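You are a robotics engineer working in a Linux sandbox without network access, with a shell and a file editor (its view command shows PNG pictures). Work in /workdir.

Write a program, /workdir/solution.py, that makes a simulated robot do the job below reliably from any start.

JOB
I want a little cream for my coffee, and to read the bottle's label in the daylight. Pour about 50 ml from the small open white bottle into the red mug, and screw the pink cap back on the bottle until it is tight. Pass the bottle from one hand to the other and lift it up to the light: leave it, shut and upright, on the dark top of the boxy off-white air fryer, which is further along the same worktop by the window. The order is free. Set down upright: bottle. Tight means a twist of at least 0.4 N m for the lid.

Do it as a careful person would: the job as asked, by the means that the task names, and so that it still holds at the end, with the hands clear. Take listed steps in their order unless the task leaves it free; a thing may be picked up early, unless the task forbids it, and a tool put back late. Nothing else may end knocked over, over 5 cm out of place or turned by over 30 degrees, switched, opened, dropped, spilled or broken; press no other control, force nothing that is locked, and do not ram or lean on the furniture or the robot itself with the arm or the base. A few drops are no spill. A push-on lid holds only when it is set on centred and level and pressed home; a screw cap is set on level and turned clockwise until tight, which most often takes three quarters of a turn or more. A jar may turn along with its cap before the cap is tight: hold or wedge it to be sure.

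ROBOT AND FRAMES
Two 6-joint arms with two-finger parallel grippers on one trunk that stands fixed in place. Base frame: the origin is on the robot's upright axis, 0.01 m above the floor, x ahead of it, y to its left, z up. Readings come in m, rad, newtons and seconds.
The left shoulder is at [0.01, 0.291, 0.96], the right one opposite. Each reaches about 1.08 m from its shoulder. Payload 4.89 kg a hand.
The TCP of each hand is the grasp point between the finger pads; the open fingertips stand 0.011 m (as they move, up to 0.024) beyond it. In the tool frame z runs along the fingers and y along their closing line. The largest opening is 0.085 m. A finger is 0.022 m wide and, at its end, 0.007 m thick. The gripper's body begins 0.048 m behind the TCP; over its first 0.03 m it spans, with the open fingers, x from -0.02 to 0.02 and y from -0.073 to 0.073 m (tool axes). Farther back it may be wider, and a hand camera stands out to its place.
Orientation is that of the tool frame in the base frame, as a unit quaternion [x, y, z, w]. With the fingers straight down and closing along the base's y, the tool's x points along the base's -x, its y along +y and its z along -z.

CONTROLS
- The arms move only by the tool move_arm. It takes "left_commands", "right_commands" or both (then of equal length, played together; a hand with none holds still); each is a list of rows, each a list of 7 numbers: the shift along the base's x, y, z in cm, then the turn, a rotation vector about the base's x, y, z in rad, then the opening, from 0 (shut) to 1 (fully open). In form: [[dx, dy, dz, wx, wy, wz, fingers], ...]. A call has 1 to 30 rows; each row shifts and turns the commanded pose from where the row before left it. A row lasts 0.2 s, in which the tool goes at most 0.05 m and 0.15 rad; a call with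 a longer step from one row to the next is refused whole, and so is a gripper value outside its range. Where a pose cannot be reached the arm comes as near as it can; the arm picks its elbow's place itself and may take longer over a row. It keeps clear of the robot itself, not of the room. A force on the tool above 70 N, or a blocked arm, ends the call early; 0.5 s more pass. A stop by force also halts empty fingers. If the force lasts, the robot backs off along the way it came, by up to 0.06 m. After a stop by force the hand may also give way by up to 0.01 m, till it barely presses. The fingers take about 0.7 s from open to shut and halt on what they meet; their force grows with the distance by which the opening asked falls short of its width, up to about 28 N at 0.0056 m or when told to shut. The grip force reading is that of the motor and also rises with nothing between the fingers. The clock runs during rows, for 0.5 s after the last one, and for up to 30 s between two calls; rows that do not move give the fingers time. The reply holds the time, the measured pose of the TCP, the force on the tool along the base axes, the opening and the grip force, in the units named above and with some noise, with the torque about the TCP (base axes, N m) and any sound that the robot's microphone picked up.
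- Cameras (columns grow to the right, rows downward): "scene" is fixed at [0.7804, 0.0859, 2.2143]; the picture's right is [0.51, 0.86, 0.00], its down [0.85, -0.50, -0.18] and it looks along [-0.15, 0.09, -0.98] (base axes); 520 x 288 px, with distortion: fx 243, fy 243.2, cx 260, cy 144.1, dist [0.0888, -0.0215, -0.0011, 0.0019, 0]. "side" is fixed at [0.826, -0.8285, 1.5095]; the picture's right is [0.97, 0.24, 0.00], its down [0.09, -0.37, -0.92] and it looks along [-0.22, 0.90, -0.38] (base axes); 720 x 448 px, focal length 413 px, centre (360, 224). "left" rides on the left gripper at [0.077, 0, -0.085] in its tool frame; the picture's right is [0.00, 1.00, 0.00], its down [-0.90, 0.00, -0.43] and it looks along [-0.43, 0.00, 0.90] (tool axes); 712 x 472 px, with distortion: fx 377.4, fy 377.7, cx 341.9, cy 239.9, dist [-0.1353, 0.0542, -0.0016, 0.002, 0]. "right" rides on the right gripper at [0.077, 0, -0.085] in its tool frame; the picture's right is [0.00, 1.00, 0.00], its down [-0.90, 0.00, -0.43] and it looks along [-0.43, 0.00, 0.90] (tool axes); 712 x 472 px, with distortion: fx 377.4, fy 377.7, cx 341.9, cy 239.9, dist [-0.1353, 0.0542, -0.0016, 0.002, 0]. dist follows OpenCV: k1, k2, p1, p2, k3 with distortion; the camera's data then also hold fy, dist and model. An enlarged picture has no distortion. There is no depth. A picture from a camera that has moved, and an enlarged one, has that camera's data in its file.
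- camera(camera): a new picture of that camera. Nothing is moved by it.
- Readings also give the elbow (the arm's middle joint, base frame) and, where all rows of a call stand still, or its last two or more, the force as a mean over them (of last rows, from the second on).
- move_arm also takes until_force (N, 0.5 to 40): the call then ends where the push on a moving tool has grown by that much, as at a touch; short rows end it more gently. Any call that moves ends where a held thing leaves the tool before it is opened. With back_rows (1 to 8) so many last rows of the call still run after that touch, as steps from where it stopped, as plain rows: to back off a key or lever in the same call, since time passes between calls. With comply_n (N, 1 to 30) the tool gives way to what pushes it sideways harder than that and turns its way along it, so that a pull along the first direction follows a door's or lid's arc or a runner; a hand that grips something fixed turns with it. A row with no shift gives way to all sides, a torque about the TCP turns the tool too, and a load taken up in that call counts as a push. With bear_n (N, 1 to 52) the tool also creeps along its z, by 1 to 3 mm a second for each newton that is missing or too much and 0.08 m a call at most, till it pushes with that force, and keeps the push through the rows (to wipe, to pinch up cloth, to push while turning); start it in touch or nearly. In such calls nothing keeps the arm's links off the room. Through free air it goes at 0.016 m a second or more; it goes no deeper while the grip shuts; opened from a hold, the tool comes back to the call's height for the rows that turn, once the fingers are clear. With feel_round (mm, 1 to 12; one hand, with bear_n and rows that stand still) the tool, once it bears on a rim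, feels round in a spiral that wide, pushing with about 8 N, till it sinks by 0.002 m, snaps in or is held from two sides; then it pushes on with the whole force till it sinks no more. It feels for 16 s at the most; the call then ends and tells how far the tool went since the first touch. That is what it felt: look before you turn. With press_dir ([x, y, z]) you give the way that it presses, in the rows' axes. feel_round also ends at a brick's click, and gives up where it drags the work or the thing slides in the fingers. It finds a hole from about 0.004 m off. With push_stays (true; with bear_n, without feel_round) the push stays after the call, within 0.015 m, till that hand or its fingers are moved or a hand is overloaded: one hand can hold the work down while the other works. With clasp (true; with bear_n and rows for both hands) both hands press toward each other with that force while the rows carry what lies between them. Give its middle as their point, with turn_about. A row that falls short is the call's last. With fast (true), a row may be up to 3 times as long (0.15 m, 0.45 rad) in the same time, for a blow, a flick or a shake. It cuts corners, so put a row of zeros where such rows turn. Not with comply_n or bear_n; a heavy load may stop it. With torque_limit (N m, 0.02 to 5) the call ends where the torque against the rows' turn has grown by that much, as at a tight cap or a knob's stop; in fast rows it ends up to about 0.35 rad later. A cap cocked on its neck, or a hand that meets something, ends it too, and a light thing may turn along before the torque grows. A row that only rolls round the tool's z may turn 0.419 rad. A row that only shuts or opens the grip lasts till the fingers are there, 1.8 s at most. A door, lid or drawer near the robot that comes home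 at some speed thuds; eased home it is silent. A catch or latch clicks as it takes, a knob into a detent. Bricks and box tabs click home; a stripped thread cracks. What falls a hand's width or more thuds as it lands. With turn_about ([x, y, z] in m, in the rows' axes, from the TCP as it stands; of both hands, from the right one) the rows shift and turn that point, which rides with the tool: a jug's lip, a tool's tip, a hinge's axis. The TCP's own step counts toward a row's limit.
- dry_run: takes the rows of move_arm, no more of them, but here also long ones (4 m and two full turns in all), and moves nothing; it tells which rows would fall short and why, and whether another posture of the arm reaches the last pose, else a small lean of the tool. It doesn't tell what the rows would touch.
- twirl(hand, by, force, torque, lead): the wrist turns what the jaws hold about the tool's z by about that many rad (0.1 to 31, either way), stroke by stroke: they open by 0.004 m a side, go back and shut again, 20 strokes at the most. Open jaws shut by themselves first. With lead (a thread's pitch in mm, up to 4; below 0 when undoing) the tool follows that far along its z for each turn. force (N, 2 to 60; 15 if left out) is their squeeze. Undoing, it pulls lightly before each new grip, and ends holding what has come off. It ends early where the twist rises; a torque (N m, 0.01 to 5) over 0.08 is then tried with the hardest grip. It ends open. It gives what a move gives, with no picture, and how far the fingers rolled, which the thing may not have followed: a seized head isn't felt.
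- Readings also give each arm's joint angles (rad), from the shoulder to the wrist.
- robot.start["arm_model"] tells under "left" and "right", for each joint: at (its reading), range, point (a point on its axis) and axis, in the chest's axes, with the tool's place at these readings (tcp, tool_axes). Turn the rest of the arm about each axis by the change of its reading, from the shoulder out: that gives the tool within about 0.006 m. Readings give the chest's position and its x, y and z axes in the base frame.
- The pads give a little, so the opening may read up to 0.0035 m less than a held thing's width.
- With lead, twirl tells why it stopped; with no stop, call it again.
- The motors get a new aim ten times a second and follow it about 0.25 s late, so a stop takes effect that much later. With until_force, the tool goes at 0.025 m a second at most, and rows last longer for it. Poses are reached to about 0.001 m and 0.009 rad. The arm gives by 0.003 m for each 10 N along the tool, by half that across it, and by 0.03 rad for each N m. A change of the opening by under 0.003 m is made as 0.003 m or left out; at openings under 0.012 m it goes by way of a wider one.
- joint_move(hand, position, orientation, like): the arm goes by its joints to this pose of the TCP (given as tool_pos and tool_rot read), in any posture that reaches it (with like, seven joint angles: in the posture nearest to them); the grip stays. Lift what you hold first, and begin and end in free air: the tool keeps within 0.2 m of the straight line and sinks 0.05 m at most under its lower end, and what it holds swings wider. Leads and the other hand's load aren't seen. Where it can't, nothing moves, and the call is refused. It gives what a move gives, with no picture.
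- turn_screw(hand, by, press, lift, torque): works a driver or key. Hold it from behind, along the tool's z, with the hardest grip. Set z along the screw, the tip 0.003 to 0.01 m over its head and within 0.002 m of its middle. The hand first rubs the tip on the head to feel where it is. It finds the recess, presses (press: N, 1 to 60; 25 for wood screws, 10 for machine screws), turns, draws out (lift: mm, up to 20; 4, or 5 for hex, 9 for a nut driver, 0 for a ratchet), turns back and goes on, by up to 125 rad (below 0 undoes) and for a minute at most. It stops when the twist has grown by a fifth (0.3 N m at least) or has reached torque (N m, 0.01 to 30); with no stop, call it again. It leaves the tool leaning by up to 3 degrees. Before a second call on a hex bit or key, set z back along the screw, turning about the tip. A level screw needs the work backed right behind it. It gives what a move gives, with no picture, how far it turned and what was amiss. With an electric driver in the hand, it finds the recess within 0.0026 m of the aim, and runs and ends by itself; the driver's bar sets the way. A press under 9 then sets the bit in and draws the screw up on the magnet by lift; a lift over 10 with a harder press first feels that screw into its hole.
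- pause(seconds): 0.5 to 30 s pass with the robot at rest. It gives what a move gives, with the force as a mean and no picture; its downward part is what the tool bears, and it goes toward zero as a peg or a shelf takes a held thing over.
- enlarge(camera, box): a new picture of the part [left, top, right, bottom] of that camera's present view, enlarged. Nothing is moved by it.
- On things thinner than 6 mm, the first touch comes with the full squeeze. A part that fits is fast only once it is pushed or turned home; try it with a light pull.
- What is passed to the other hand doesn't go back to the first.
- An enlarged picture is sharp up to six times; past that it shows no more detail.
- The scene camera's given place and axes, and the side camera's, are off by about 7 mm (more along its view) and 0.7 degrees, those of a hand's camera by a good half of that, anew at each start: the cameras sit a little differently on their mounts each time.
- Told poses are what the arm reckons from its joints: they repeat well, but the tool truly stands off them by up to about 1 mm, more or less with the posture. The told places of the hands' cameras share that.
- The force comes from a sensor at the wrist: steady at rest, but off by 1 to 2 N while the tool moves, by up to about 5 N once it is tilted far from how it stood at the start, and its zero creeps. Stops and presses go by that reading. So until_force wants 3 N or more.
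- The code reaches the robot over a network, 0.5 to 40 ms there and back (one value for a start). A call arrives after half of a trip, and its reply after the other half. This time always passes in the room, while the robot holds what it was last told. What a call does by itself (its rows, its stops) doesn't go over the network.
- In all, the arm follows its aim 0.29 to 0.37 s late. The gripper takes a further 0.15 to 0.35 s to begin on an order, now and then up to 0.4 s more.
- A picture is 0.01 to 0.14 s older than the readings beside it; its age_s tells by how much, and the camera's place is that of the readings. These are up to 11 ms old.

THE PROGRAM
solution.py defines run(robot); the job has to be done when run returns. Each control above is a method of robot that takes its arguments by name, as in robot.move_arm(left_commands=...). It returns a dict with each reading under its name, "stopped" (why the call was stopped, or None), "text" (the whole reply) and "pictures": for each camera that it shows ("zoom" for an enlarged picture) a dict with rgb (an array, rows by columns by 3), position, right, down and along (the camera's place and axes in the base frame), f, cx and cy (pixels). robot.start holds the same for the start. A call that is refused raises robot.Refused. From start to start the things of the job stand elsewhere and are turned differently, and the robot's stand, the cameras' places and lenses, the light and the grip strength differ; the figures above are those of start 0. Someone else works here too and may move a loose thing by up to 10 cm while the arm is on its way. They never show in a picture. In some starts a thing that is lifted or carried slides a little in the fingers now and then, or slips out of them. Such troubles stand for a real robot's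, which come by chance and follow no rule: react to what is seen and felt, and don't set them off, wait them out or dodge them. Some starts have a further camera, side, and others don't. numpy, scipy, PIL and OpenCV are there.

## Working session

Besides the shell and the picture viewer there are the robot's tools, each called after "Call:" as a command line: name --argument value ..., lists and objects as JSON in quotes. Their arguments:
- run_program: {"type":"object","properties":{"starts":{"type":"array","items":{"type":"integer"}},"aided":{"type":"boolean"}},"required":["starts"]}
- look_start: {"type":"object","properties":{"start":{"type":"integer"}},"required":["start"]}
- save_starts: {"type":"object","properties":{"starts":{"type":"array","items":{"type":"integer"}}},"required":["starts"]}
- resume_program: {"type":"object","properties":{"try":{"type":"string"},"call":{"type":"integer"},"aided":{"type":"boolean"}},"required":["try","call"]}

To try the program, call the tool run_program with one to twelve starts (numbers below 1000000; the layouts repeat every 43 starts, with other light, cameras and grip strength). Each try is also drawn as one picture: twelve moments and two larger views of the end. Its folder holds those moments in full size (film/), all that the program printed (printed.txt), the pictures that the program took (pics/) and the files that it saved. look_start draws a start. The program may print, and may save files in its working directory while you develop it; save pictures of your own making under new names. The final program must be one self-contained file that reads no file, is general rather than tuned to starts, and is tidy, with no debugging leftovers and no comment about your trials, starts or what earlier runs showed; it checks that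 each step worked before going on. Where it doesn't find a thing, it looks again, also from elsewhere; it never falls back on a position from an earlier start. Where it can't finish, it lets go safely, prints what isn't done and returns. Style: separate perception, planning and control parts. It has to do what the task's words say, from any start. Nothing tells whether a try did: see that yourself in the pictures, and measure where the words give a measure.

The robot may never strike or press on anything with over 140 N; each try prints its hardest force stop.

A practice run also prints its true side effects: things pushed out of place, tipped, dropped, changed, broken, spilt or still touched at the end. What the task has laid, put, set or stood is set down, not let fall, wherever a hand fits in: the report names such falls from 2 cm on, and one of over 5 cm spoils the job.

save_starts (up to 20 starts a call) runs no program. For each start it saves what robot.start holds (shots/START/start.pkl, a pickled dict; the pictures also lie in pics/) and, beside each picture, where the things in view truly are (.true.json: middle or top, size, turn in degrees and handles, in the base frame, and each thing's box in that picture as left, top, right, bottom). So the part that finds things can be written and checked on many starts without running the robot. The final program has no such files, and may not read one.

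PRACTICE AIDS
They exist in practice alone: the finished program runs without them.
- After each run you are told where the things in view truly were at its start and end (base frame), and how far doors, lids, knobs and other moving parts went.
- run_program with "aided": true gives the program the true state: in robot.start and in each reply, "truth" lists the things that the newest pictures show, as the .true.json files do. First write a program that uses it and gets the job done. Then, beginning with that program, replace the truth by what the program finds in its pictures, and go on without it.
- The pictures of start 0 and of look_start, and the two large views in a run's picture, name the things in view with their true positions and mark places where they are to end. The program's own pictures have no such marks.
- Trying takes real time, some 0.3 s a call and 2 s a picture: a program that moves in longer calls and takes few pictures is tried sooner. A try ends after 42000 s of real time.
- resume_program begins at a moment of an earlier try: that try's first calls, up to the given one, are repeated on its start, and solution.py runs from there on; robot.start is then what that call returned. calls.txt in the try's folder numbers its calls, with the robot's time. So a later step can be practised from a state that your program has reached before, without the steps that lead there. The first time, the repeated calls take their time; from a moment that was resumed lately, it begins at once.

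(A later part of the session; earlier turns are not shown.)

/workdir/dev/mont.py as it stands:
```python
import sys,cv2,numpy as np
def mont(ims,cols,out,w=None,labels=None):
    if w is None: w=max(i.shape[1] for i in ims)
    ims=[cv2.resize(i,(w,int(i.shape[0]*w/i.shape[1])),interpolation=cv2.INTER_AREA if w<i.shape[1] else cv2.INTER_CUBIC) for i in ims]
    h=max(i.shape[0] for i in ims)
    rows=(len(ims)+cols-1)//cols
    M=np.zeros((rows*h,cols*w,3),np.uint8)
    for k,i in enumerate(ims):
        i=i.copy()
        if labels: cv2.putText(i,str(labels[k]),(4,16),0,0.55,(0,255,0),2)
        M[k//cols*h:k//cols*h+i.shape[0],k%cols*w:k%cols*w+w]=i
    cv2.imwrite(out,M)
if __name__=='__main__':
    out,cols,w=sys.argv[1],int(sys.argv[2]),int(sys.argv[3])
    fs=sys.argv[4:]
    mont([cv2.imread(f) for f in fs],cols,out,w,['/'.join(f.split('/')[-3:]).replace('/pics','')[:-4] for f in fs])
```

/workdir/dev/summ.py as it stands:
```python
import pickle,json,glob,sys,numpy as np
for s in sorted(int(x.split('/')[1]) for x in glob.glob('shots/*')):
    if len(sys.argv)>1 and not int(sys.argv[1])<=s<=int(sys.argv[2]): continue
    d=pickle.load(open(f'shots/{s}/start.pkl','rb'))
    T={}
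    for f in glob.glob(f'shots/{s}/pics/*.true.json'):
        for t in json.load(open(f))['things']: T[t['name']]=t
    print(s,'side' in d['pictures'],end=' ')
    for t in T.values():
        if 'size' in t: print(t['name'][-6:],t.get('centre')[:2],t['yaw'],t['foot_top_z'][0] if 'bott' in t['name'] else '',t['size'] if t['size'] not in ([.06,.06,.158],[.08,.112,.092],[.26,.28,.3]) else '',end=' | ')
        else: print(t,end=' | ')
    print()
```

```bash
cd /workdir; sed -i "s/else: print(t,end=' | ')/elif 'dial' not in t['name']: print(t,end=' | ')/" dev/summ.py; python3 dev/summ.py 20 50
cat > dev/rel.py <<'E'
import pickle,json,glob,sys,numpy as np
for s in range(43):
    T={}
    for f in glob.glob(f'shots/{s}/pics/*.true.json'):
        for t in json.load(open(f))['things']: T[t['name']]=t
    f=T['air fryer'];a=np.radians(f['yaw']+90);R=np.array([[np.cos(a),np.sin(a)],[-np.sin(a),np.cos(a)]])
    g=lambda p:np.round(R@(np.array(p[:2])-f['centre'][:2]),3)
    b,m=T['cream bottle']['centre'],T['red mug']['centre']
    print(s,'rot',f['yaw']+90,'robot',g([0,0]),'bottle',g(b),'mug',g(m),'d',round(np.linalg.norm(g(b)-g(m)),3))
E
python3 dev/rel.py
```

```text
20 True bottle [0.873, -0.129] -135.0 0.902  | ed mug [0.871, -0.288] -54.0   |  fryer [0.915, 0.294] -93.0   | 
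21 True bottle [0.879, -0.039] 80.0 0.901  | ed mug [0.889, -0.283] 65.0   |  fryer [0.857, 0.368] -89.0   | 
22 True bottle [0.821, -0.191] 83.0 0.891  | ed mug [0.734, -0.367] -63.0   |  fryer [0.905, 0.254] -96.0   | 
23 True bottle [0.809, -0.18] -178.0 0.899  | ed mug [0.666, -0.392] -65.0   |  fryer [0.841, 0.212] -95.0   | 
24 True bottle [0.859, -0.088] -100.0 0.892  | ed mug [0.776, -0.195] 92.0   |  fryer [0.86, 0.377] -86.0   | 
25 True bottle [0.84, -0.031] 107.0 0.91  | ed mug [0.707, -0.189] 158.0   |  fryer [0.806, 0.375] -86.0   | 
26 True bottle [0.883, -0.163] -23.0 0.896  | ed mug [0.762, -0.254] -104.0   |  fryer [0.865, 0.316] -88.0   | 
27 True bottle [0.891, -0.146] 135.0 0.899  | ed mug [0.927, -0.306] -21.0   |  fryer [0.867, 0.338] -86.0   | 
28 True bottle [0.822, -0.177] 110.0 0.905  | ed mug [0.677, -0.374] 8.0   |  fryer [0.887, 0.246] -93.0   | 
29 True bottle [0.875, -0.175] -132.0 0.905  | ed mug [0.72, -0.355] 114.0   |  fryer [0.885, 0.295] -90.0   | 
30 True bottle [0.908, -0.137] -150.0 0.907  | ed mug [0.912, -0.305] 113.0   |  fryer [0.905, 0.314] -89.0   | 
31 True bottle [0.9, -0.042] 71.0 0.905  | ed mug [0.927, -0.203] 169.0   |  fryer [0.891, 0.365] -88.0   | 
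32 True bottle [0.795, -0.172] -175.0 0.905  | ed mug [0.679, -0.268] -5.0   |  fryer [0.872, 0.294] -93.0   | 
33 True bottle [0.848, -0.055] 47.0 0.905  | ed mug [0.897, -0.201] -160.0   |  fryer [0.83, 0.415] -85.0   | 
34 True bottle [0.828, -0.057] -174.0 0.909  | ed mug [0.771, -0.194] -89.0   |  fryer [0.81, 0.377] -80.0   | 
35 True bottle [0.854, -0.183] -8.0 0.896  | ed mug [0.858, -0.33] 44.0   |  fryer [0.909, 0.293] -92.0   | 
36 True bottle [0.843, -0.097] 46.0 0.903  | ed mug [0.747, -0.218] 180.0   |  fryer [0.855, 0.407] -85.0   | 
37 True bottle [0.811, -0.156] 5.0 0.901  | ed mug [0.729, -0.349] -124.0   |  fryer [0.886, 0.236] -94.0   | 
38 True bottle [0.855, -0.197] -161.0 0.908  | ed mug [0.778, -0.323] 43.0   |  fryer [0.791, 0.3] -98.0   | 
39 True bottle [0.819, -0.142] 119.0 0.892  | ed mug [0.693, -0.251] -56.0   |  fryer [0.849, 0.323] -89.0   | 
40 True bottle [0.832, -0.099] 155.0 0.894  | ed mug [0.729, -0.227] -102.0   |  fryer [0.829, 0.39] -91.0   | 
41 True bottle [0.802, -0.251] 76.0 0.896  | ed mug [0.669, -0.327] 154.0   |  fryer [0.831, 0.205] -102.0   | 
42 True bottle [0.802, -0.064] -96.0 0.903  | ed mug [0.848, -0.192] -4.0   |  fryer [0.807, 0.433] -84.0   | 
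43 True bottle [0.825, -0.091] -74.0 0.893  | ed mug [0.928, -0.225] -30.0   |  fryer [0.843, 0.415] -85.0   | 
44 True bottle [0.876, -0.047] -167.0 0.9  | ed mug [0.771, -0.229] 89.0   |  fryer [0.871, 0.449] -84.0   | 
49 True bottle [0.504, -0.773] -109.0 0.906  | ed mug [0.283, -0.769] -59.0   |  fryer [0.85, -0.448] -136.0   | 
0 rot 5.0 robot [-0.876 -0.34 ] bottle [-0.062 -0.503] mug [ 0.029 -0.645] d 0.169
1 rot 6.0 robot [-0.913 -0.355] bottle [-0.047 -0.493] mug [-0.17  -0.663] d 0.21
2 rot -4.0 robot [-0.762 -0.455] bottle [ 0.14  -0.481] mug [ 0.178 -0.607] d 0.132
3 rot 6.0 robot [-0.883 -0.2  ] bottle [-0.054 -0.431] mug [-0.125 -0.566] d 0.153
4 rot -10.0 robot [-0.819 -0.418] bottle [ 0.092 -0.432] mug [-0.041 -0.67 ] d 0.273
5 rot 4.0 robot [-0.825 -0.289] bottle [-0.015 -0.478] mug [-0.093 -0.606] d 0.15
6 rot -46.0 robot [-0.913 -0.3  ] bottle [-0.007 -0.475] mug [-0.163 -0.631] d 0.221
7 rot 3.0 robot [-0.847 -0.336] bottle [-0.049 -0.395] mug [ 0.01  -0.581] d 0.195
8 rot -6.0 robot [-0.874 -0.276] bottle [-0.024 -0.462] mug [-0.037 -0.609] d 0.148
9 rot -9.0 robot [-0.824 -0.385] bottle [ 0.096 -0.477] mug [-0.015 -0.573] d 0.147
10 rot -4.0 robot [-0.911 -0.319] bottle [-0.001 -0.428] mug [ 0.012 -0.612] d 0.184
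11 rot -5.0 robot [-0.858 -0.294] bottle [ 0.011 -0.432] mug [-0.085 -0.662] d 0.249
12 rot -5.0 robot [-0.872 -0.275] bottle [-0.001 -0.479] mug [-0.073 -0.655] d 0.19
13 rot 2.0 robot [-0.853 -0.289] bottle [-0.042 -0.483] mug [-0.059 -0.648] d 0.166
14 rot -5.0 robot [-0.846 -0.308] bottle [-0.044 -0.439] mug [-0.151 -0.61 ] d 0.202
15 rot -5.0 robot [-0.83  -0.266] bottle [-0.043 -0.48 ] mug [-0.184 -0.581] d 0.173
16 rot -6.0 robot [-0.821 -0.381] bottle [ 0.061 -0.447] mug [-0.092 -0.541] d 0.18
17 rot 1.0 robot [-0.783 -0.317] bottle [ 0.011 -0.467] mug [-0.033 -0.591] d 0.132
18 rot -1.0 robot [-0.889 -0.339] bottle [ 0.012 -0.421] mug [ 0.009 -0.601] d 0.18
19 rot -7.0 robot [-0.822 -0.326] bottle [-0.054 -0.514] mug [-0.159 -0.573] d 0.12
20 rot -3.0 robot [-0.898 -0.341] bottle [-0.02  -0.425] mug [-0.013 -0.584] d 0.159
21 rot 1.0 robot [-0.863 -0.353] bottle [ 0.015 -0.407] mug [ 0.021 -0.651] d 0.244
22 rot -6.0 robot [-0.873 -0.347] bottle [-0.037 -0.451] mug [-0.105 -0.635] d 0.196
23 rot -5.0 robot [-0.819 -0.284] bottle [ 0.002 -0.393] mug [-0.122 -0.617] d 0.256
24 rot 4.0 robot [-0.884 -0.316] bottle [-0.033 -0.464] mug [-0.124 -0.565] d 0.136
25 rot 4.0 robot [-0.83  -0.318] bottle [ 0.006 -0.407] mug [-0.138 -0.556] d 0.207
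26 rot 2.0 robot [-0.876 -0.286] bottle [ 0.001 -0.479] mug [-0.123 -0.566] d 0.151
27 rot 4.0 robot [-0.888 -0.277] bottle [-0.01  -0.484] mug [ 0.015 -0.647] d 0.165
28 rot -3.0 robot [-0.873 -0.292] bottle [-0.043 -0.426] mug [-0.177 -0.63 ] d 0.244
29 rot 0.0 robot [-0.885 -0.295] bottle [-0.01 -0.47] mug [-0.165 -0.65 ] d 0.238
30 rot 1.0 robot [-0.91  -0.298] bottle [-0.005 -0.451] mug [-0.004 -0.619] d 0.168
31 rot 2.0 robot [-0.903 -0.334] bottle [-0.005 -0.407] mug [ 0.016 -0.569] d 0.163
32 rot -3.0 robot [-0.855 -0.339] bottle [-0.053 -0.469] mug [-0.163 -0.571] d 0.15
33 rot 5.0 robot [-0.863 -0.341] bottle [-0.023 -0.47 ] mug [ 0.013 -0.619] d 0.153
34 rot 10.0 robot [-0.863 -0.231] bottle [-0.058 -0.431] mug [-0.138 -0.556] d 0.148
35 rot -2.0 robot [-0.898 -0.325] bottle [-0.038 -0.478] mug [-0.029 -0.624] d 0.146
36 rot 5.0 robot [-0.887 -0.331] bottle [-0.056 -0.501] mug [-0.162 -0.613] d 0.154
37 rot -4.0 robot [-0.867 -0.297] bottle [-0.047 -0.396] mug [-0.116 -0.595] d 0.211
38 rot -8.0 robot [-0.742 -0.407] bottle [ 0.133 -0.483] mug [ 0.074 -0.619] d 0.148
39 rot 1.0 robot [-0.855 -0.308] bottle [-0.038 -0.464] mug [-0.166 -0.571] d 0.167
40 rot -1.0 robot [-0.822 -0.404] bottle [ 0.012 -0.489] mug [-0.089 -0.619] d 0.165
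41 rot -12.0 robot [-0.77  -0.373] bottle [ 0.066 -0.452] mug [-0.048 -0.554] d 0.153
42 rot 6.0 robot [-0.848 -0.346] bottle [-0.057 -0.494] mug [-0.025 -0.626] d 0.136
```

```bash
cd /workdir; python3 dev/mont.py /tmp/a.png 2 800 shots/6/pics/000_{scene,side,left,right}.png shots/19/pics/000_{scene,side}.png
```

```text
(no output)
```

View /tmp/a.png

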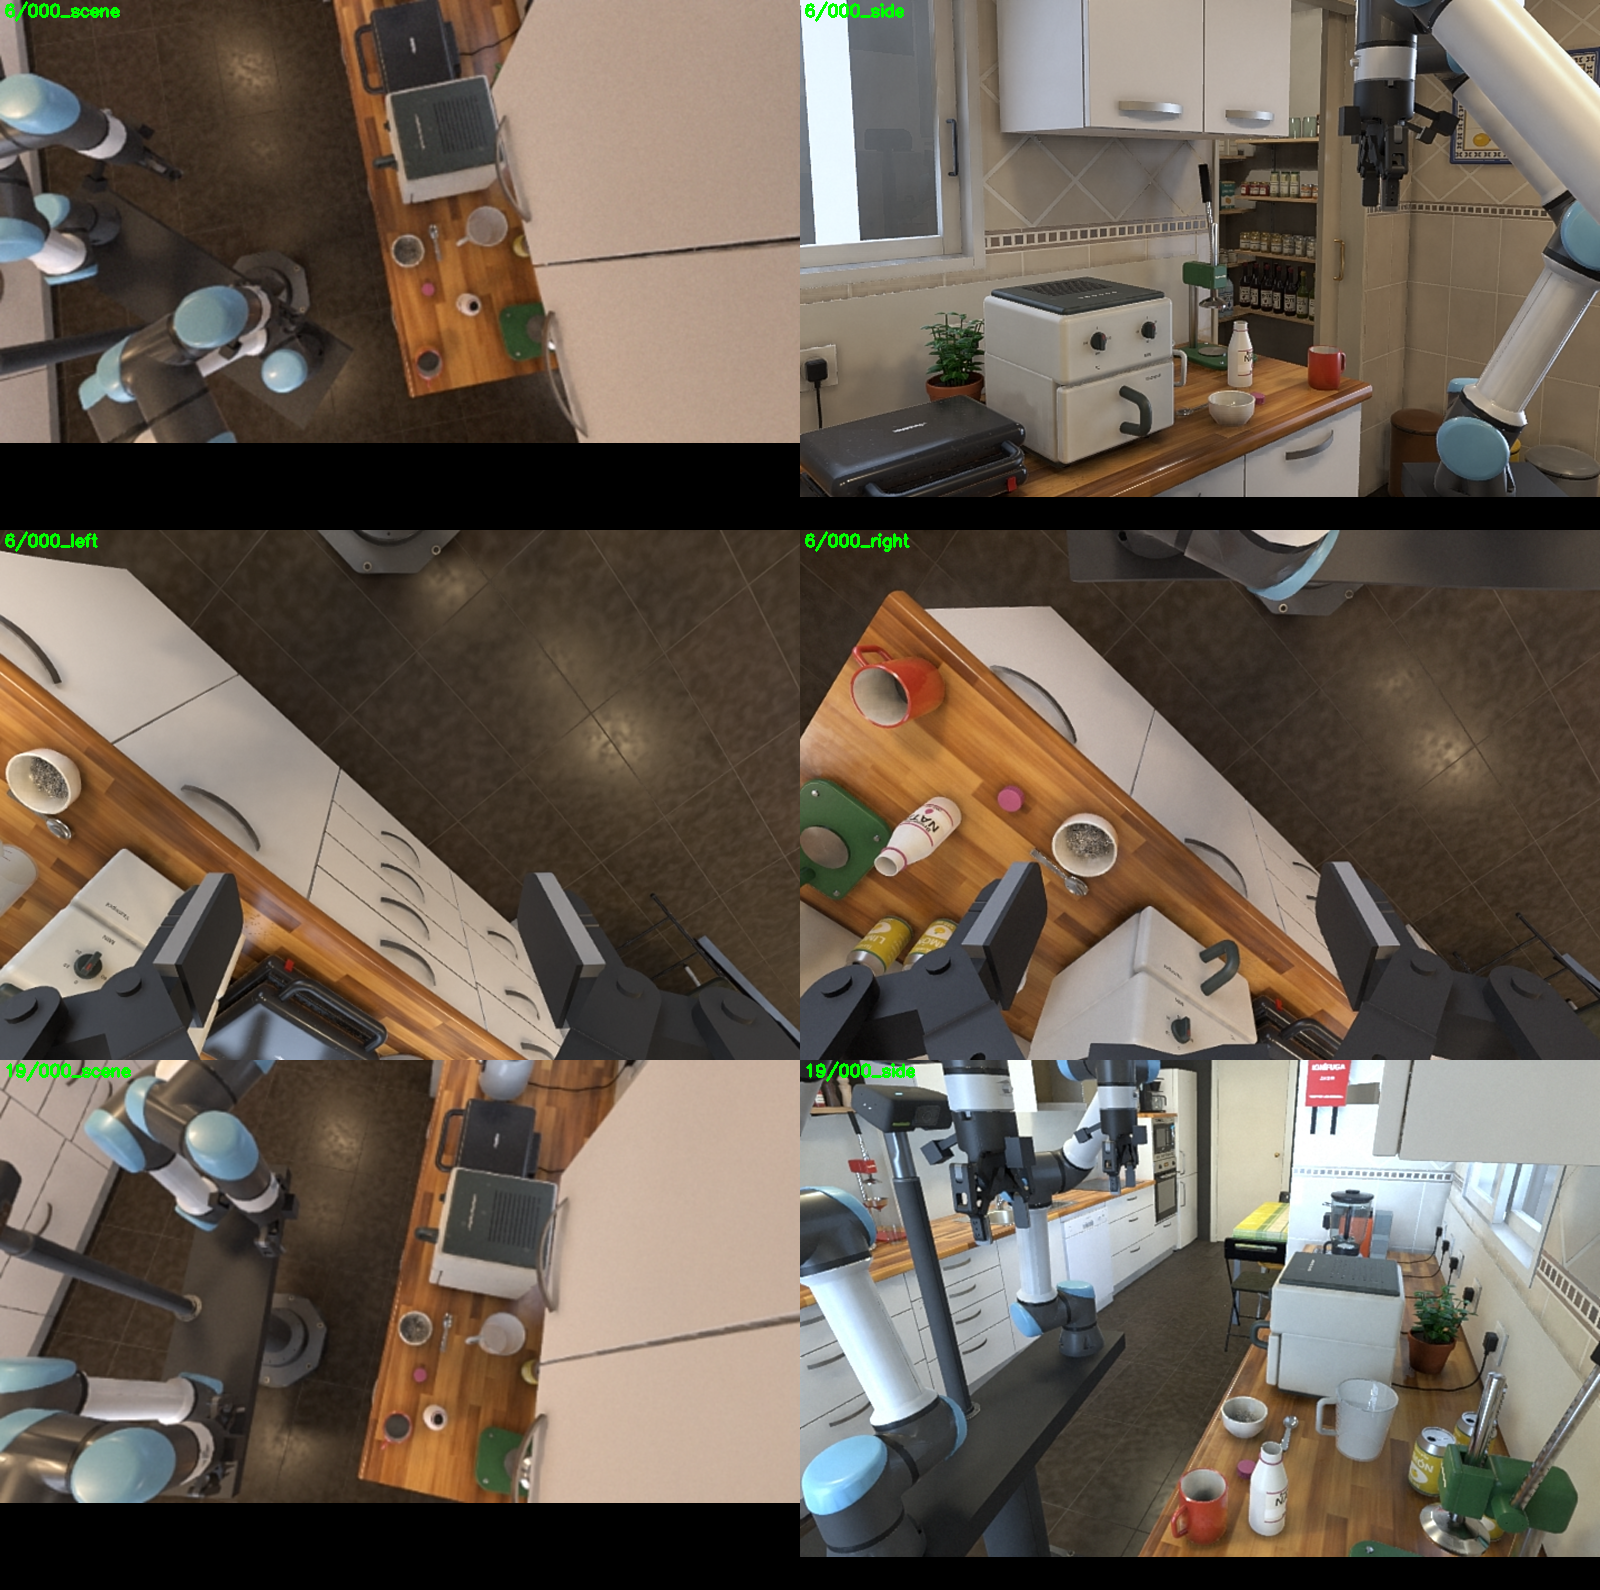

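```bash
cd /workdir; cat > dev/lib0.py <<'E'
import numpy as np, cv2, pickle, time
from scipy.spatial.transform import Rotation as Rot
UP=np.array([0,0,1.])
def unit(v): v=np.asarray(v,float); return v/np.linalg.norm(v)
def rotm(axis,a): return Rot.from_rotvec(unit(axis)*a).as_matrix()
def frame(az,pitch,roll=0):
    """tool z at azimuth az, pitched down by pitch; camera up at roll 0"""
    z=np.array([np.cos(az)*np.cos(pitch),np.sin(az)*np.cos(pitch),-np.sin(pitch)])
    y=np.array([np.sin(az),-np.cos(az),0]); x=np.cross(y,z)
    return np.column_stack([x,y,z])@rotm([0,0,1],roll)
class Kin:
    def __init__(s,start,hand):
        m=start['arm_model'][hand]; P=np.array(m['point'])+start['chest position']; A=np.array(m['axis'])
        s.s=A[0][2]; s.base=P[0]; n=A[1]
        flat=lambda v:np.linalg.norm(v-n*(v@n))
        s.l1=flat(P[3]-P[1]); s.l2=flat(P[4]-P[3]); s.off=abs((P[5]-P[0])@n); s.l3=np.linalg.norm(P[6]-P[5]); s.l4=np.linalg.norm(np.array(m['tcp'])+start['chest position']-P[6])
        s.rng=np.array(m['range'])
    def fk(s,q):
        psi=s.s*q[0];u=np.array([np.cos(psi),np.sin(psi),0]);n=np.cross(UP,u);m=s.s*n
        d=lambda a:u*np.sin(a)+UP*np.cos(a)
        e=d(q[1]+q[3]-q[4]+np.pi/2)
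        z=np.cross(n,e)*np.sin(q[5])+m*np.cos(q[5]); x=rotm(z,s.s*q[6])@-e
        return s.base+s.l1*d(q[1])+s.l2*d(q[1]+q[3])+s.off*m+s.l3*e+s.l4*z, np.column_stack([x,np.cross(z,x),z])
    def ik(s,p,R,flip):
        z=R[:,2];w=np.asarray(p)-s.l4*z-s.base;r=np.hypot(*w[:2])
        if r<s.off: return None
        psi=np.arctan2(w[1],w[0])-s.s*np.arcsin(s.off/r)
        u=np.array([np.cos(psi),np.sin(psi),0]);n=np.cross(UP,u);m=s.s*n
        q5=flip*np.arccos(np.clip(z@m,-1,1)); e=flip*unit(np.cross(z,n))
        v=w-s.l3*e;a,b=v@u,v[2];c=(a*a+b*b-s.l1**2-s.l2**2)/(2*s.l1*s.l2)
        if abs(c)>1: return None
        q3=np.arccos(c);q1=np.arctan2(a,b)-np.arctan2(s.l2*np.sin(q3),s.l1+s.l2*c)
        q4=q1+q3+np.pi/2-np.arctan2(e@u,e[2]);q4=(q4+1.33)%(2*np.pi)-1.33
        q6=s.s*np.arctan2(np.cross(-e,R[:,0])@z,-e@R[:,0])
        return np.array([s.s*psi,q1,0,q3,q4,q5,q6])
class Bot:
    def __init__(s,robot):
        s.r=robot;s.last=robot.start;s.g={h:min(1,s.last[h+'_finger_gap']/.085) if s.last[h+'_grip_force']<8 else 0 for h in('left','right')};s.n=0
        if 'arm_model' in robot.start: s.k={h:Kin(robot.start,h) for h in s.g}
    def pose(s,h): return np.array(s.last[h+'_tool_pos']),Rot.from_quat(s.last[h+'_tool_rot']).as_matrix()
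    def call(s,name,**k):
        r=getattr(s.r,name)(**k)
        if 'left_tool_pos' in r: s.last=r
        if r.get('stopped'): print('STOP',name,r['stopped'])
        return r
    def move(s,h,p=None,R=None,g=None,v=.04,w=.12,**k):
        p0,R0=s.pose(h);p=p0 if p is None else np.array(p);R=R0 if R is None else R
        if g is not None: s.g[h]=g
        dp=p-p0;dw=Rot.from_matrix(R@R0.T).as_rotvec();n=int(max(1,np.ceil(np.linalg.norm(dp)/v),np.ceil(np.linalg.norm(dw)/w)))
        row=[*map(float,dp*100/n),*map(float,dw/n),float(s.g[h])]
        while n>0:
            r=s.call('move_arm',**{h+'_commands':[row]*min(n,30)},**k);n-=30
            if r['stopped']:break
        return r
    def grip(s,h,g):
        s.g[h]=g;return s.call('move_arm',**{h+'_commands':[[0,0,0,0,0,0,g]]*2})
    def jm(s,h,p,R,flip):
        q=s.k[h].ik(p,R,flip);print('jm',h,None if q is None else np.round(q,2))
        return s.call('joint_move',hand=h,position=list(map(float,p)),orientation=list(map(float,Rot.from_matrix(R).as_quat())),like=list(map(float,q)))
    def pic(s,cam,tag,box=None):
        r=s.r.camera(camera=cam) if box is None else s.r.enlarge(camera=cam,box=[int(b) for b in box])
        pc=r['pictures'][cam if box is None else 'zoom']
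        cv2.imwrite(f'x{s.n:03d}_{tag}.png',np.asarray(pc['rgb'])[:,:,::-1])
        pickle.dump(dict(cam={k:v for k,v in pc.items() if k!='rgb'},box=box,last={k:v for k,v in s.last.items() if k!='pictures'},reply={k:v for k,v in r.items() if k!='pictures'}),open(f'x{s.n:03d}_{tag}.pkl','wb'));s.n+=1
        return r,pc
def project(c,P):
    d=np.atleast_2d(P)-np.array(c['position']);z=d@np.array(c['along']);x=d@np.array(c['right'])/z;y=d@np.array(c['down'])/z
    if 'dist' in c:
        k1,k2,p1,p2,k3=c['dist'];r=x*x+y*y;g=1+k1*r+k2*r*r+k3*r**3
        x,y=x*g+2*p1*x*y+p2*(r+2*x*x),y*g+p1*(r+2*y*y)+2*p2*x*y
    return np.column_stack([c['cx']+c['f']*x,c['cy']+c.get('fy',c['f'])*y])
def boxat(c,P,rad):
    u=project(c,P)[0];r=rad*c['f']/((np.array(P)-c['position'])@np.array(c['along']));H,W=c['rgb'].shape[:2]
    return [max(0,u[0]-r),max(0,u[1]-r),min(W,u[0]+r),min(H,u[1]+r)]
def thing(r,name):
    for t in (r['truth']['things'] if isinstance(r['truth'],dict) else r['truth']):
        if t['name']==name: return t
E
cat > dev/e1.py <<'E'
def run(robot):
    b=Bot(robot);S=robot.start
    print(S['truth'])
    B=np.array(thing(S,'cream bottle')['centre']);M=np.array(thing(S,'red mug')['centre']);F=np.array(thing(S,'air fryer')['centre'])
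    tz=thing(S,'cream bottle')['foot_top_z'][0]
    sc=S['pictures']['scene'];sd=S['pictures']['side']
    r,pc=b.pic('scene','scz',boxat(sc,B,.3));print({k:v for k,v in r.items() if k!='pictures'},{k:v for k,v in pc.items() if k!='rgb'},pc['rgb'].shape)
    b.pic('scene','scf',boxat(sc,F+[0,0,.15],.22))
    b.pic('side','sdz',boxat(sd,B,.2))
    R=frame(0,.6)
    r=b.jm('right',[B[0]-.25,B[1]-.05,tz+.25],R,-1);print(r['text'])
    r,pc=b.pic('right','r1')
    b.pic('right','r1b',boxat(pc,B,.1));b.pic('right','r1m',boxat(pc,M,.07))
    R=frame(0,0)
    t=time.time();r=b.move('right',[B[0]-.16,B[1],tz+.06],R);print(time.time()-t,r['text'],list(r.get('pictures',{})),r.keys())
    r,pc=b.pic('right','r2');b.pic('right','r2b',boxat(pc,B,.1))
    b.move('right',[B[0],B[1],tz+.06],R,v=.02)
    r,pc=b.pic('right','r3')
    b.pic('side','sd3',boxat(sd,B-[.1,0,0],.25));b.pic('scene','sc3',boxat(sc,B-[.1,0,0],.25))
    print(b.call('pause',seconds=3)['text'])
    print(b.grip('right',0)['text'])
    b.move('right',[B[0],B[1],tz+.12],R,v=.01)
    for i in range(4):
        r=b.call('pause',seconds=3);print(r['time_s'],r['right_force'],r['right_torque'],r['left_force'])
    r,pc=b.pic('right','r4');print(r['truth'])
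    b.move('right',[B[0],B[1],tz+.06],R,v=.01)
    b.grip('right',1)
    b.move('right',[B[0]-.16,B[1],tz+.06],R)
    for i in range(4):
        r=b.call('pause',seconds=10);print(r['time_s'],r['right_force'],r['right_torque'],r['left_force'])
E
cat dev/lib0.py dev/e1.py > solution.py
python3 - <<'E'
import sys;sys.path.insert(0,'dev')
from lib0 import *
S=pickle.load(open('shots/0/start.pkl','rb'))
for h in('left','right'):
    k=Kin(S,h);print(vars(k));p,R=k.fk(S['arm_model'][h]['at']);print(p,R.round(3),k.ik(p,R,1),k.ik([.6,0,1.1],frame(0,0),-1),k.fk(k.ik([.6,0,1.1],frame(0.2,0.3,.4),-1))[1]-frame(.2,.3,.4))
E
```

```text
{'s': np.float64(-1.0), 'base': array([0.0601, 0.42  , 0.96  ]), 'l1': np.float64(0.4250162000494622), 'l2': np.float64(0.39201793106119737), 'off': np.float64(0.1339419), 'l3': np.float64(0.141465084031361), 'l4': np.float64(0.1419999999999999), 'rng': array([[-2.96706,  2.96706],
       [-1.65806,  1.95477],
       [ 0.     ,  0.     ],
       [ 0.03491,  2.86234],
       [-1.15192,  4.76475],
       [-2.96706,  2.96706],
       [-3.05433,  3.05433]])}
[0.39040447 0.14966319 1.489966  ] [[-1. -0.  0.]
 [-0.  1. -0.]
 [-0. -0. -1.]] [ 0.36669 -0.0925   0.       0.97599  0.88383  1.5708   0.36687] [ 0.57878079  0.44826166  0.          1.38459446  0.26205979 -2.14957712
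 -0.        ] [[-1.11022302e-16 -8.32667268e-17  0.00000000e+00]
 [ 0.00000000e+00 -1.11022302e-16 -1.38777878e-16]
 [ 2.22044605e-16  5.55111512e-17  5.55111512e-17]]
{'s': np.float64(1.0), 'base': array([ 0.0601, -0.42  ,  0.96  ]), 'l1': np.float64(0.4249655554528709), 'l2': np.float64(0.3919928672558017), 'off': np.float64(0.13398884), 'l3': np.float64(0.14138366242250203), 'l4': np.float64(0.14210003518648393), 'rng': array([[-2.96706,  2.96706],
       [-1.65806,  1.95477],
       [ 0.     ,  0.     ],
       [ 0.03491,  2.86234],
       [-1.15192,  4.76475],
       [-2.96706,  2.96706],
       [-3.05433,  3.05433]])}
[ 0.3851379  -0.16159366  1.49034267] [[-1.     0.001  0.001]
 [ 0.001  1.     0.   ]
 [-0.001  0.    -1.   ]] [ 0.34313 -0.11816  0.       0.99623  0.87877  1.5708   0.34366] [ 0.57879462  0.44820525  0.          1.38478996  0.26219889 -2.14959095
  0.        ] [[-4.44089210e-16  3.74700271e-16  2.22044605e-16]
 [-2.77555756e-16  0.00000000e+00  2.49800181e-16]
 [ 2.22044605e-16 -3.33066907e-16  6.10622664e-16]]
```

Call:
run_program --starts '[0]' --aided true

```text
start 0: the program ran to its end; ended at 81 s after 29 calls; force stops 0; side effects: none; picture: runs/004_start0/film.png
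truly, at the start (base frame, m): cream bottle middle [0.825, -0.091, 0.969], turned -74.0 degrees; red mug middle [0.928, -0.225, 0.936], turned -30.0 degrees; air fryer middle [0.843, 0.415, 1.04], turned -85.0 degrees
truly, at the end (base frame, m): cream bottle middle [0.828, -0.09, 0.969], turned -75.0 degrees; red mug middle [0.928, -0.225, 0.936], turned -30.0 degrees; air fryer middle [0.843, 0.415, 1.04], turned -85.0 degrees; lid middle [0.765, -0.003, 0.898], turned 5.0 degrees; sugar bowl middle [0.714, 0.122, 0.915], turned 5.0 degrees; sugar spoon middle [0.807, 0.142, 0.894], turned 5.0 degrees; measuring jug middle [0.933, 0.156, 0.955], turned -155.0 degrees; food box cupboard right door middle [0.683, -0.085, 0.484], turned to 0.0 degrees (shut 0.0, open 95.0)
truly, parts that move: can crusher ram slides from 0 (shut) to 100 (open) mm: 0 at the start, 0 to 0 on the way, 0 at the end; food box cupboard right door turns from 0 (shut) to 95 (open) degrees: 0 at the start, 0 to 0 on the way, 0 at the end
mean force: [1.67, 3.13, -1.21]
right_torque: [0.05, -0.21, -0.44]
right_finger_gap: 0.0575
right_grip_force: 27.5
right_joint angles: [0.342, 0.731, 0.0, 1.461, 0.625, -1.915, 0.002]
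right_elbow: [0.325, -0.318, 1.276]
right joints allow a turn about the tool's z of: [2.967, -2.967]
chest position: [0.0001, 0.0, 0.96]
chest axes: [[1.0, 0.0, 0.0], [0.0, 1.0, 0.0], [0.0, 0.0, 1.0]]
21.6 [1.9, 3.1, -4.0] [0.09, -0.22, -0.48] [0.6, 0.1, 0.0]
25.1 [1.8, 3.1, -3.9] [0.08, -0.21, -0.47] [0.5, -0.1, 0.1]
28.7 [1.8, 3.0, -4.0] [0.08, -0.22, -0.47] [0.2, 0.3, 0.0]
32.2 [1.8, 3.2, -3.9] [0.08, -0.2, -0.5] [0.7, -0.1, -0.1]
[{'name': 'cream bottle', 'centre': [0.827, -0.091, 0.98], 'size': [0.06, 0.06, 0.158], 'yaw': -73.0, 'tilt': 1, 'foot_top_z': [0.9, 1.059]}, {'name': 'red mug', 'centre': [0.928, -0.225, 0.936], 'size': [0.08, 0.112, 0.092], 'yaw': -30.0, 'tilt': 0, 'foot_top_z': [0.89, 0.982], 'handles': [[0.902, -0.268, 0.938]]}, {'name': 'air fryer', 'centre': [0.843, 0.415, 1.04], 'size': [0.26, 0.28, 0.3], 'yaw': -85.0, 'tilt': 0, 'foot_top_z': [0.89, 1.19]}, {'name': 'lid', 'centre': [0.765, -0.003, 0.898], 'size': [0.038, 0.038, 0.016], 'yaw': 5.0, 'tilt': 0, 'foot_top_z': [0.89, 0.906]}, {'name': 'sugar bowl', 'centre': [0.714, 0.122, 0.915], 'size': [0.1, 0.1, 0.05], 'yaw': 5.0, 'tilt': 0, 'foot_top_z': [0.89, 0.941]}, {'name': 'sugar spoon', 'centre': [0.807, 0.142, 0.894], 'size': [0.032, 0.12, 0.008], 'yaw': 5.0, 'tilt': 0, 'foot_top_z': [0.89, 0.898], 'handles': [[0.809, 0.12, 0.896]]}, {'name': 'measuring jug', 'centre': [0.933, 0.156, 0.955], 'size': [0.155, 0.11, 0.13], 'yaw': -155.0, 'tilt': 0, 'foot_top_z': [0.89, 1.021], 'handles': [[0.869, 0.126, 0.965]]}, {'name': 'can crusher ram', 'centre': [1.09, -0.155, 1.099], 'moves': 'slides', 'axis': [0.0, 0.0, -1.0], 'now': 0.0, 'shut_open': [0.0, 0.1]}, {'name': 'empty can', 'centre': [1.082, 0.1, 0.948], 'size': [0.066, 0.066, 0.115], 'yaw': -55.0, 'tilt': 0, 'foot_top_z': [0.89, 1.005]}, {'name':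 'empty can', 'centre': [1.164, 0.033, 0.948], 'size': [0.066, 0.066, 0.115], 'yaw': -25.0, 'tilt': 0, 'foot_top_z': [0.89, 1.005]}, {'name': 'empty can', 'centre': [1.15, 0.182, 0.948], 'size': [0.066, 0.066, 0.115], 'yaw': -85.0, 'tilt': 0, 'foot_top_z': [0.89, 1.005]}]
49.5 [2.4, 3.1, -1.3] [0.09, -0.16, -0.45] [-0.1, 0.3, 0.3]
60.0 [2.2, 3.1, -1.4] [0.08, -0.18, -0.43] [0.2, 0.3, 0.0]
70.5 [2.1, 3.4, -1.1] [0.08, -0.12, -0.47] [0.0, 0.3, 0.0]
81.0 [2.1, 3.2, -1.4] [0.09, -0.18, -0.45] [0.1, 0.2, 0.1]
```

```bash
cd /workdir; ls runs/004_start0 runs/004_start0/*/ | head -100 | tr '\n' ' '; cut -c1-900 runs/004_start0/printed.txt | grep -v '^left_\|^chest' | head -62; cut -c1-200 runs/004_start0/calls.txt
```

```text
runs/004_start0: calls.txt film film.png pics printed.txt solution.py x000_scz.pkl x000_scz.png x001_scf.pkl x001_scf.png x002_sdz.pkl x002_sdz.png x003_r1.pkl x003_r1.png x004_r1b.pkl x004_r1b.png x005_r1m.pkl x005_r1m.png x006_r2.pkl x006_r2.png x007_r2b.pkl x007_r2b.png x008_r3.pkl x008_r3.png x009_sd3.pkl x009_sd3.png x010_sc3.pkl x010_sc3.png x011_r4.pkl x011_r4.png  runs/004_start0/film/: 00_0s.png 01_7s.png 02_13s.png 03_18s.png 04_25s.png 05_32s.png 06_37s.png 07_49s.png 08_60s.png 09_71s.png 10_81s.png 11_81s.png  runs/004_start0/pics/: 000_left.json 000_left.png 000_right.json 000_right.png 000_scene.json 000_scene.png 000_side.json 000_side.png 001_zoom.json 001_zoom.png 002_zoom.json 002_zoom.png 003_zoom.json 003_zoom.png 005_right.json 005_right.png 006_zoom.json 006_zoom.png 007_zoom.json 007_zoom.png 010_right.json 010_right.png 011_zoom.json 011_zoom.png 013_right.json 013_right.png 014_zoom.json 014_zoom.png 015_zoom.json 015_zoom.png 027_right.json 027_right.png [{'name': 'cream bottle', 'centre': [0.825, -0.091, 0.969], 'size': [0.06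, 0.06, 0.158], 'yaw': -74.0, 'tilt': 0, 'foot_top_z': [0.89, 1.048]}, {'name': 'red mug', 'centre': [0.928, -0.225, 0.936], 'size': [0.08, 0.112, 0.092], 'yaw': -30.0, 'tilt': 0, 'foot_top_z': [0.89, 0.982], 'handles': [[0.902, -0.268, 0.938]]}, {'name': 'air fryer', 'centre': [0.843, 0.415, 1.04], 'size': [0.26, 0.28, 0.3], 'yaw': -85.0, 'tilt': 0, 'foot_top_z': [0.89, 1.19]}]
{'stopped': None, 'text': '2.44 times; it has an f, cx and cy of its own', '2.44 times; it has an f, cx and cy of its own': '', 'truth': [{'name': 'cream bottle', 'centre': [0.825, -0.091, 0.969], 'size': [0.06, 0.06, 0.158], 'yaw': -74.0, 'tilt': 0, 'foot_top_z': [0.89, 1.048]}, {'name': 'red mug', 'centre': [0.928, -0.225, 0.936], 'size': [0.08, 0.112, 0.092], 'yaw': -30.0, 'tilt': 0, 'foot_top_z': [0.89, 0.982], 'handles': [[0.902, -0.268, 0.938]]}, {'name': 'air fryer', 'centre': [0.843, 0.415, 1.04], 'size': [0.26, 0.28, 0.3], 'yaw': -85.0, 'tilt': 0, 'foot_top_z': [0.89, 1.19]}]} {'position': array([0.7804, 0.0859, 2.2143]), 'right': array([0.5055, 0.8628, 0.    ]), 'down': array([ 0.8494, -0.4976, -0.1759]), 'along': array([-0.1518,  0.0889, -0.9844]), 'f': 593.6, 'cx': 323.8, 'cy': -21.7, 'age_s': 0.101} (289, 520, 3)
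jm right [ 0.33  0.38  0.    1.24 -0.58 -1.84  0.19]
time_s: 4.9
right_tool_pos: [0.5751, -0.1409, 1.1397]
right_tool_rot: [0.885, -0.001, 0.466, 0.001]
right_force: [1.9, 1.8, -0.9]
right_torque: [-0.06, 0.05, -0.23]
right_finger_gap: 0.0853
right_grip_force: 0.2
right_joint angles: [0.401, 0.161, 0.0, 1.468, -0.583, -1.901, 0.237]
right_elbow: [0.12, -0.387, 1.3802]
3.3168649673461914 time_s: 6.8
right_tool_pos: [0.6647, -0.091, 0.9512]
right_tool_rot: [0.707, 0.002, 0.707, 0.0]
right_force: [1.4, 3.5, -1.1]
right_torque: [0.08, -0.15, -0.5]
right_finger_gap: 0.0853
right_grip_force: 0.0
right_joint angles: [0.459, 0.49, 0.0, 1.89, 0.81, -2.026, -0.003]
right_elbow: [0.2371, -0.325, 1.3349]
right joints allow a turn about the tool's z of: [2.967, -2.967]
time_s: 13.0
right_tool_pos: [0.8247, -0.0912, 0.9494]
right_tool_rot: [0.706, -0.001, 0.708, 0.0]
right_force: [1.8, 3.2, -1.2]
right_mean force: [1.61, 3.02, -1.31]
right_torque: [0.09, -0.18, -0.47]
right_finger_gap: 0.0853
right_grip_force: 0.1
right_joint angles: [0.342, 0.731, 0.0, 1.461, 0.623, -1.915, 0.002]
right_elbow: [0.325, -0.318, 1.276]
time_s: 15.4
right_tool_pos: [0.8247, -0.0912, 0.9494]
right_tool_rot: [0.706, -0.001, 0.708, -0.001]
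right_force: [1.8, 3.2, -1.0]
right_mean force: [1.67, 3.13, -1.21]
right_torque: [0.05, -0.21, -0.44]
right_finger_gap: 0.0575
right_grip_force: 27.5
right_joint angles: [0.342, 0.731, 0.0, 1.461, 0.625, -1.915, 0.002]
right_elbow: [0.325, -0.318, 1.276]
right joints allow a turn about the tool's z of: [2.967, -2.967]
21.6 [1.9, 3.1, -4.0] [0.09, -0.22, -0.48] [0.6, 0.1, 0.0]
25.1 [1.8, 3.1, -3.9] [0.08, -0.21, -0.47] [0.5, -0.1, 0.1]
28.7 [1.8, 3.0, -4.0] [0.08, -0.22, -0.47] [0.2, 0.3, 0.0]
32.2 [1.8, 3.2, -3.9] [0.08, -0.2, -0.5] [0.7, -0.1, -0.1]
[{'name': 'cream bottle', 'centre': [0.827, -0.091, 0.98], 'size': [0.06, 0.06, 0.158], 'yaw': -73.0, 'tilt': 1, 'foot_top_z': [0.9, 1.059]}, {'name': 'red mug', 'centre': [0.928, -0.225, 0.936], 'size': [0.08, 0.112, 0.092], 'yaw': -30.0, 'tilt': 0, 'foot_top_z': [0.89, 0.982], 'handles': [[0.902, -0.268, 0.938]]}, {'name': 'air fryer', 'centre': [0.843, 0.415, 1.04], 'size': [0.26, 0.28, 0.3], 'yaw': -85.0, 'tilt': 0, 'foot_top_z': [0.89, 1.19]}, {'name': 'lid', 'centre': [0.765, -0.003, 0.898], 'size': [0.038, 0.038, 0.016], 'yaw': 5.0, 'tilt': 0, 'foot_top_z': [0.89, 0.906]}, {'name': 'sugar bowl', 'centre': [0.714, 0.122, 0.915], 'size': [0.1, 0.1, 0.05], 'yaw': 5.0, 'tilt': 0, 'foot_top_z': [0.89, 0.941]}, {'name': 'sugar spoon', 'centre': [0.807, 0.142, 0.894], 'size': [0.032, 0.12, 0.008], 'yaw': 5.0, 'tilt': 0, 'foot_top_z': [0.89, 0.898], 'handles': [[0.809, 0.12, 0.896]]}, {'n
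49.5 [2.4, 3.1, -1.3] [0.09, -0.16, -0.45] [-0.1, 0.3, 0.3]
60.0 [2.2, 3.1, -1.4] [0.08, -0.18, -0.43] [0.2, 0.3, 0.0]
70.5 [2.1, 3.4, -1.1] [0.08, -0.12, -0.47] [0.0, 0.3, 0.0]
81.0 [2.1, 3.2, -1.4] [0.09, -0.18, -0.45] [0.1, 0.2, 0.1]
1 0.1 s enlarge
2 0.1 s enlarge
3 0.1 s enlarge
4 4.9 s joint_move
5 4.9 s camera
6 4.9 s enlarge
7 4.9 s enlarge
8 6.8 s move_arm
9 6.9 s camera
10 6.9 s enlarge
11 9.4 s move_arm
12 9.4 s camera
13 9.5 s enlarge
14 9.5 s enlarge
15 13.0 s pause
16 15.4 s move_arm
17 18.1 s move_arm
18 21.6 s pause
19 25.1 s pause
20 28.7 s pause
21 32.2 s pause
22 32.2 s camera
23 35.0 s move_arm
24 37.3 s move_arm
25 39.0 s move_arm
26 49.5 s pause
27 60.0 s pause
28 70.5 s pause
29 81.0 s pause
```

View /workdir/runs/004_start0/film.png

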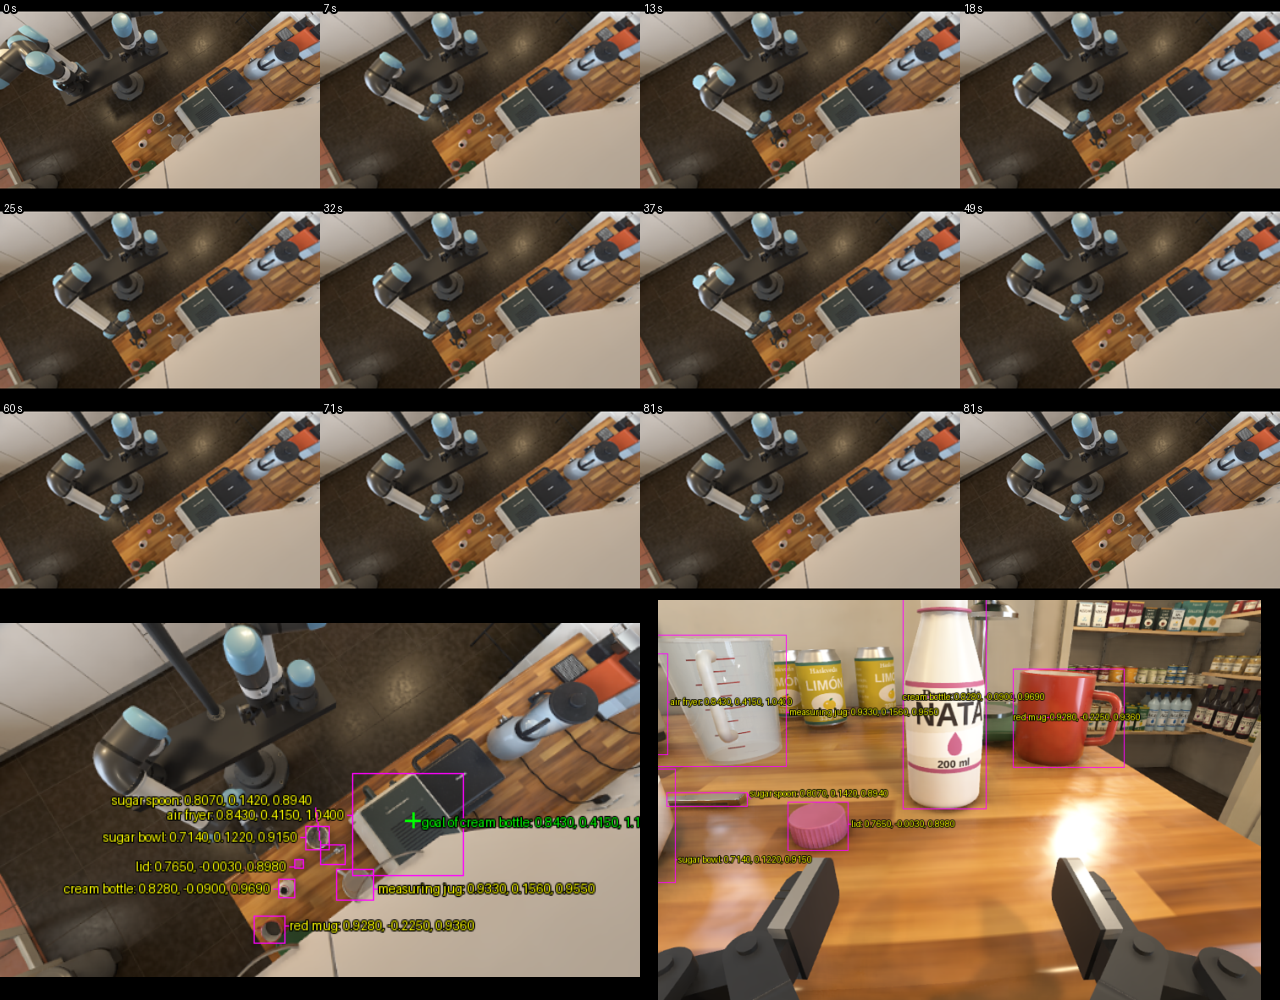

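```bash
cd /workdir; python3 -c "
import pickle
d=pickle.load(open('runs/004_start0/x011_r4.pkl','rb'));print(d['last']['right_tool_pos'],d['last']['truth'][0],d['cam'],list(d['reply']))"
python3 dev/mont.py /tmp/a.png 3 660 runs/004_start0/x0*.png
```

```text
[0.8247, -0.0912, 1.0103] {'name': 'cream bottle', 'centre': [0.827, -0.091, 0.98], 'size': [0.06, 0.06, 0.158], 'yaw': -73.0, 'tilt': 1, 'foot_top_z': [0.9, 1.059]} {'position': array([ 0.7401, -0.091 ,  1.0883]), 'right': array([-2.1e-03, -1.0e+00,  8.0e-04]), 'down': array([-4.302e-01,  1.000e-04, -9.027e-01]), 'along': array([ 0.9027, -0.0021, -0.4302]), 'f': 377.4, 'cx': 341.9, 'cy': 239.9, 'fy': 377.7, 'dist': array([-0.1353,  0.0542, -0.0016,  0.002 ,  0.    ]), 'model': 'radial', 'age_s': 0.045} ['stopped', 'text', 'taken', 'truth']
```

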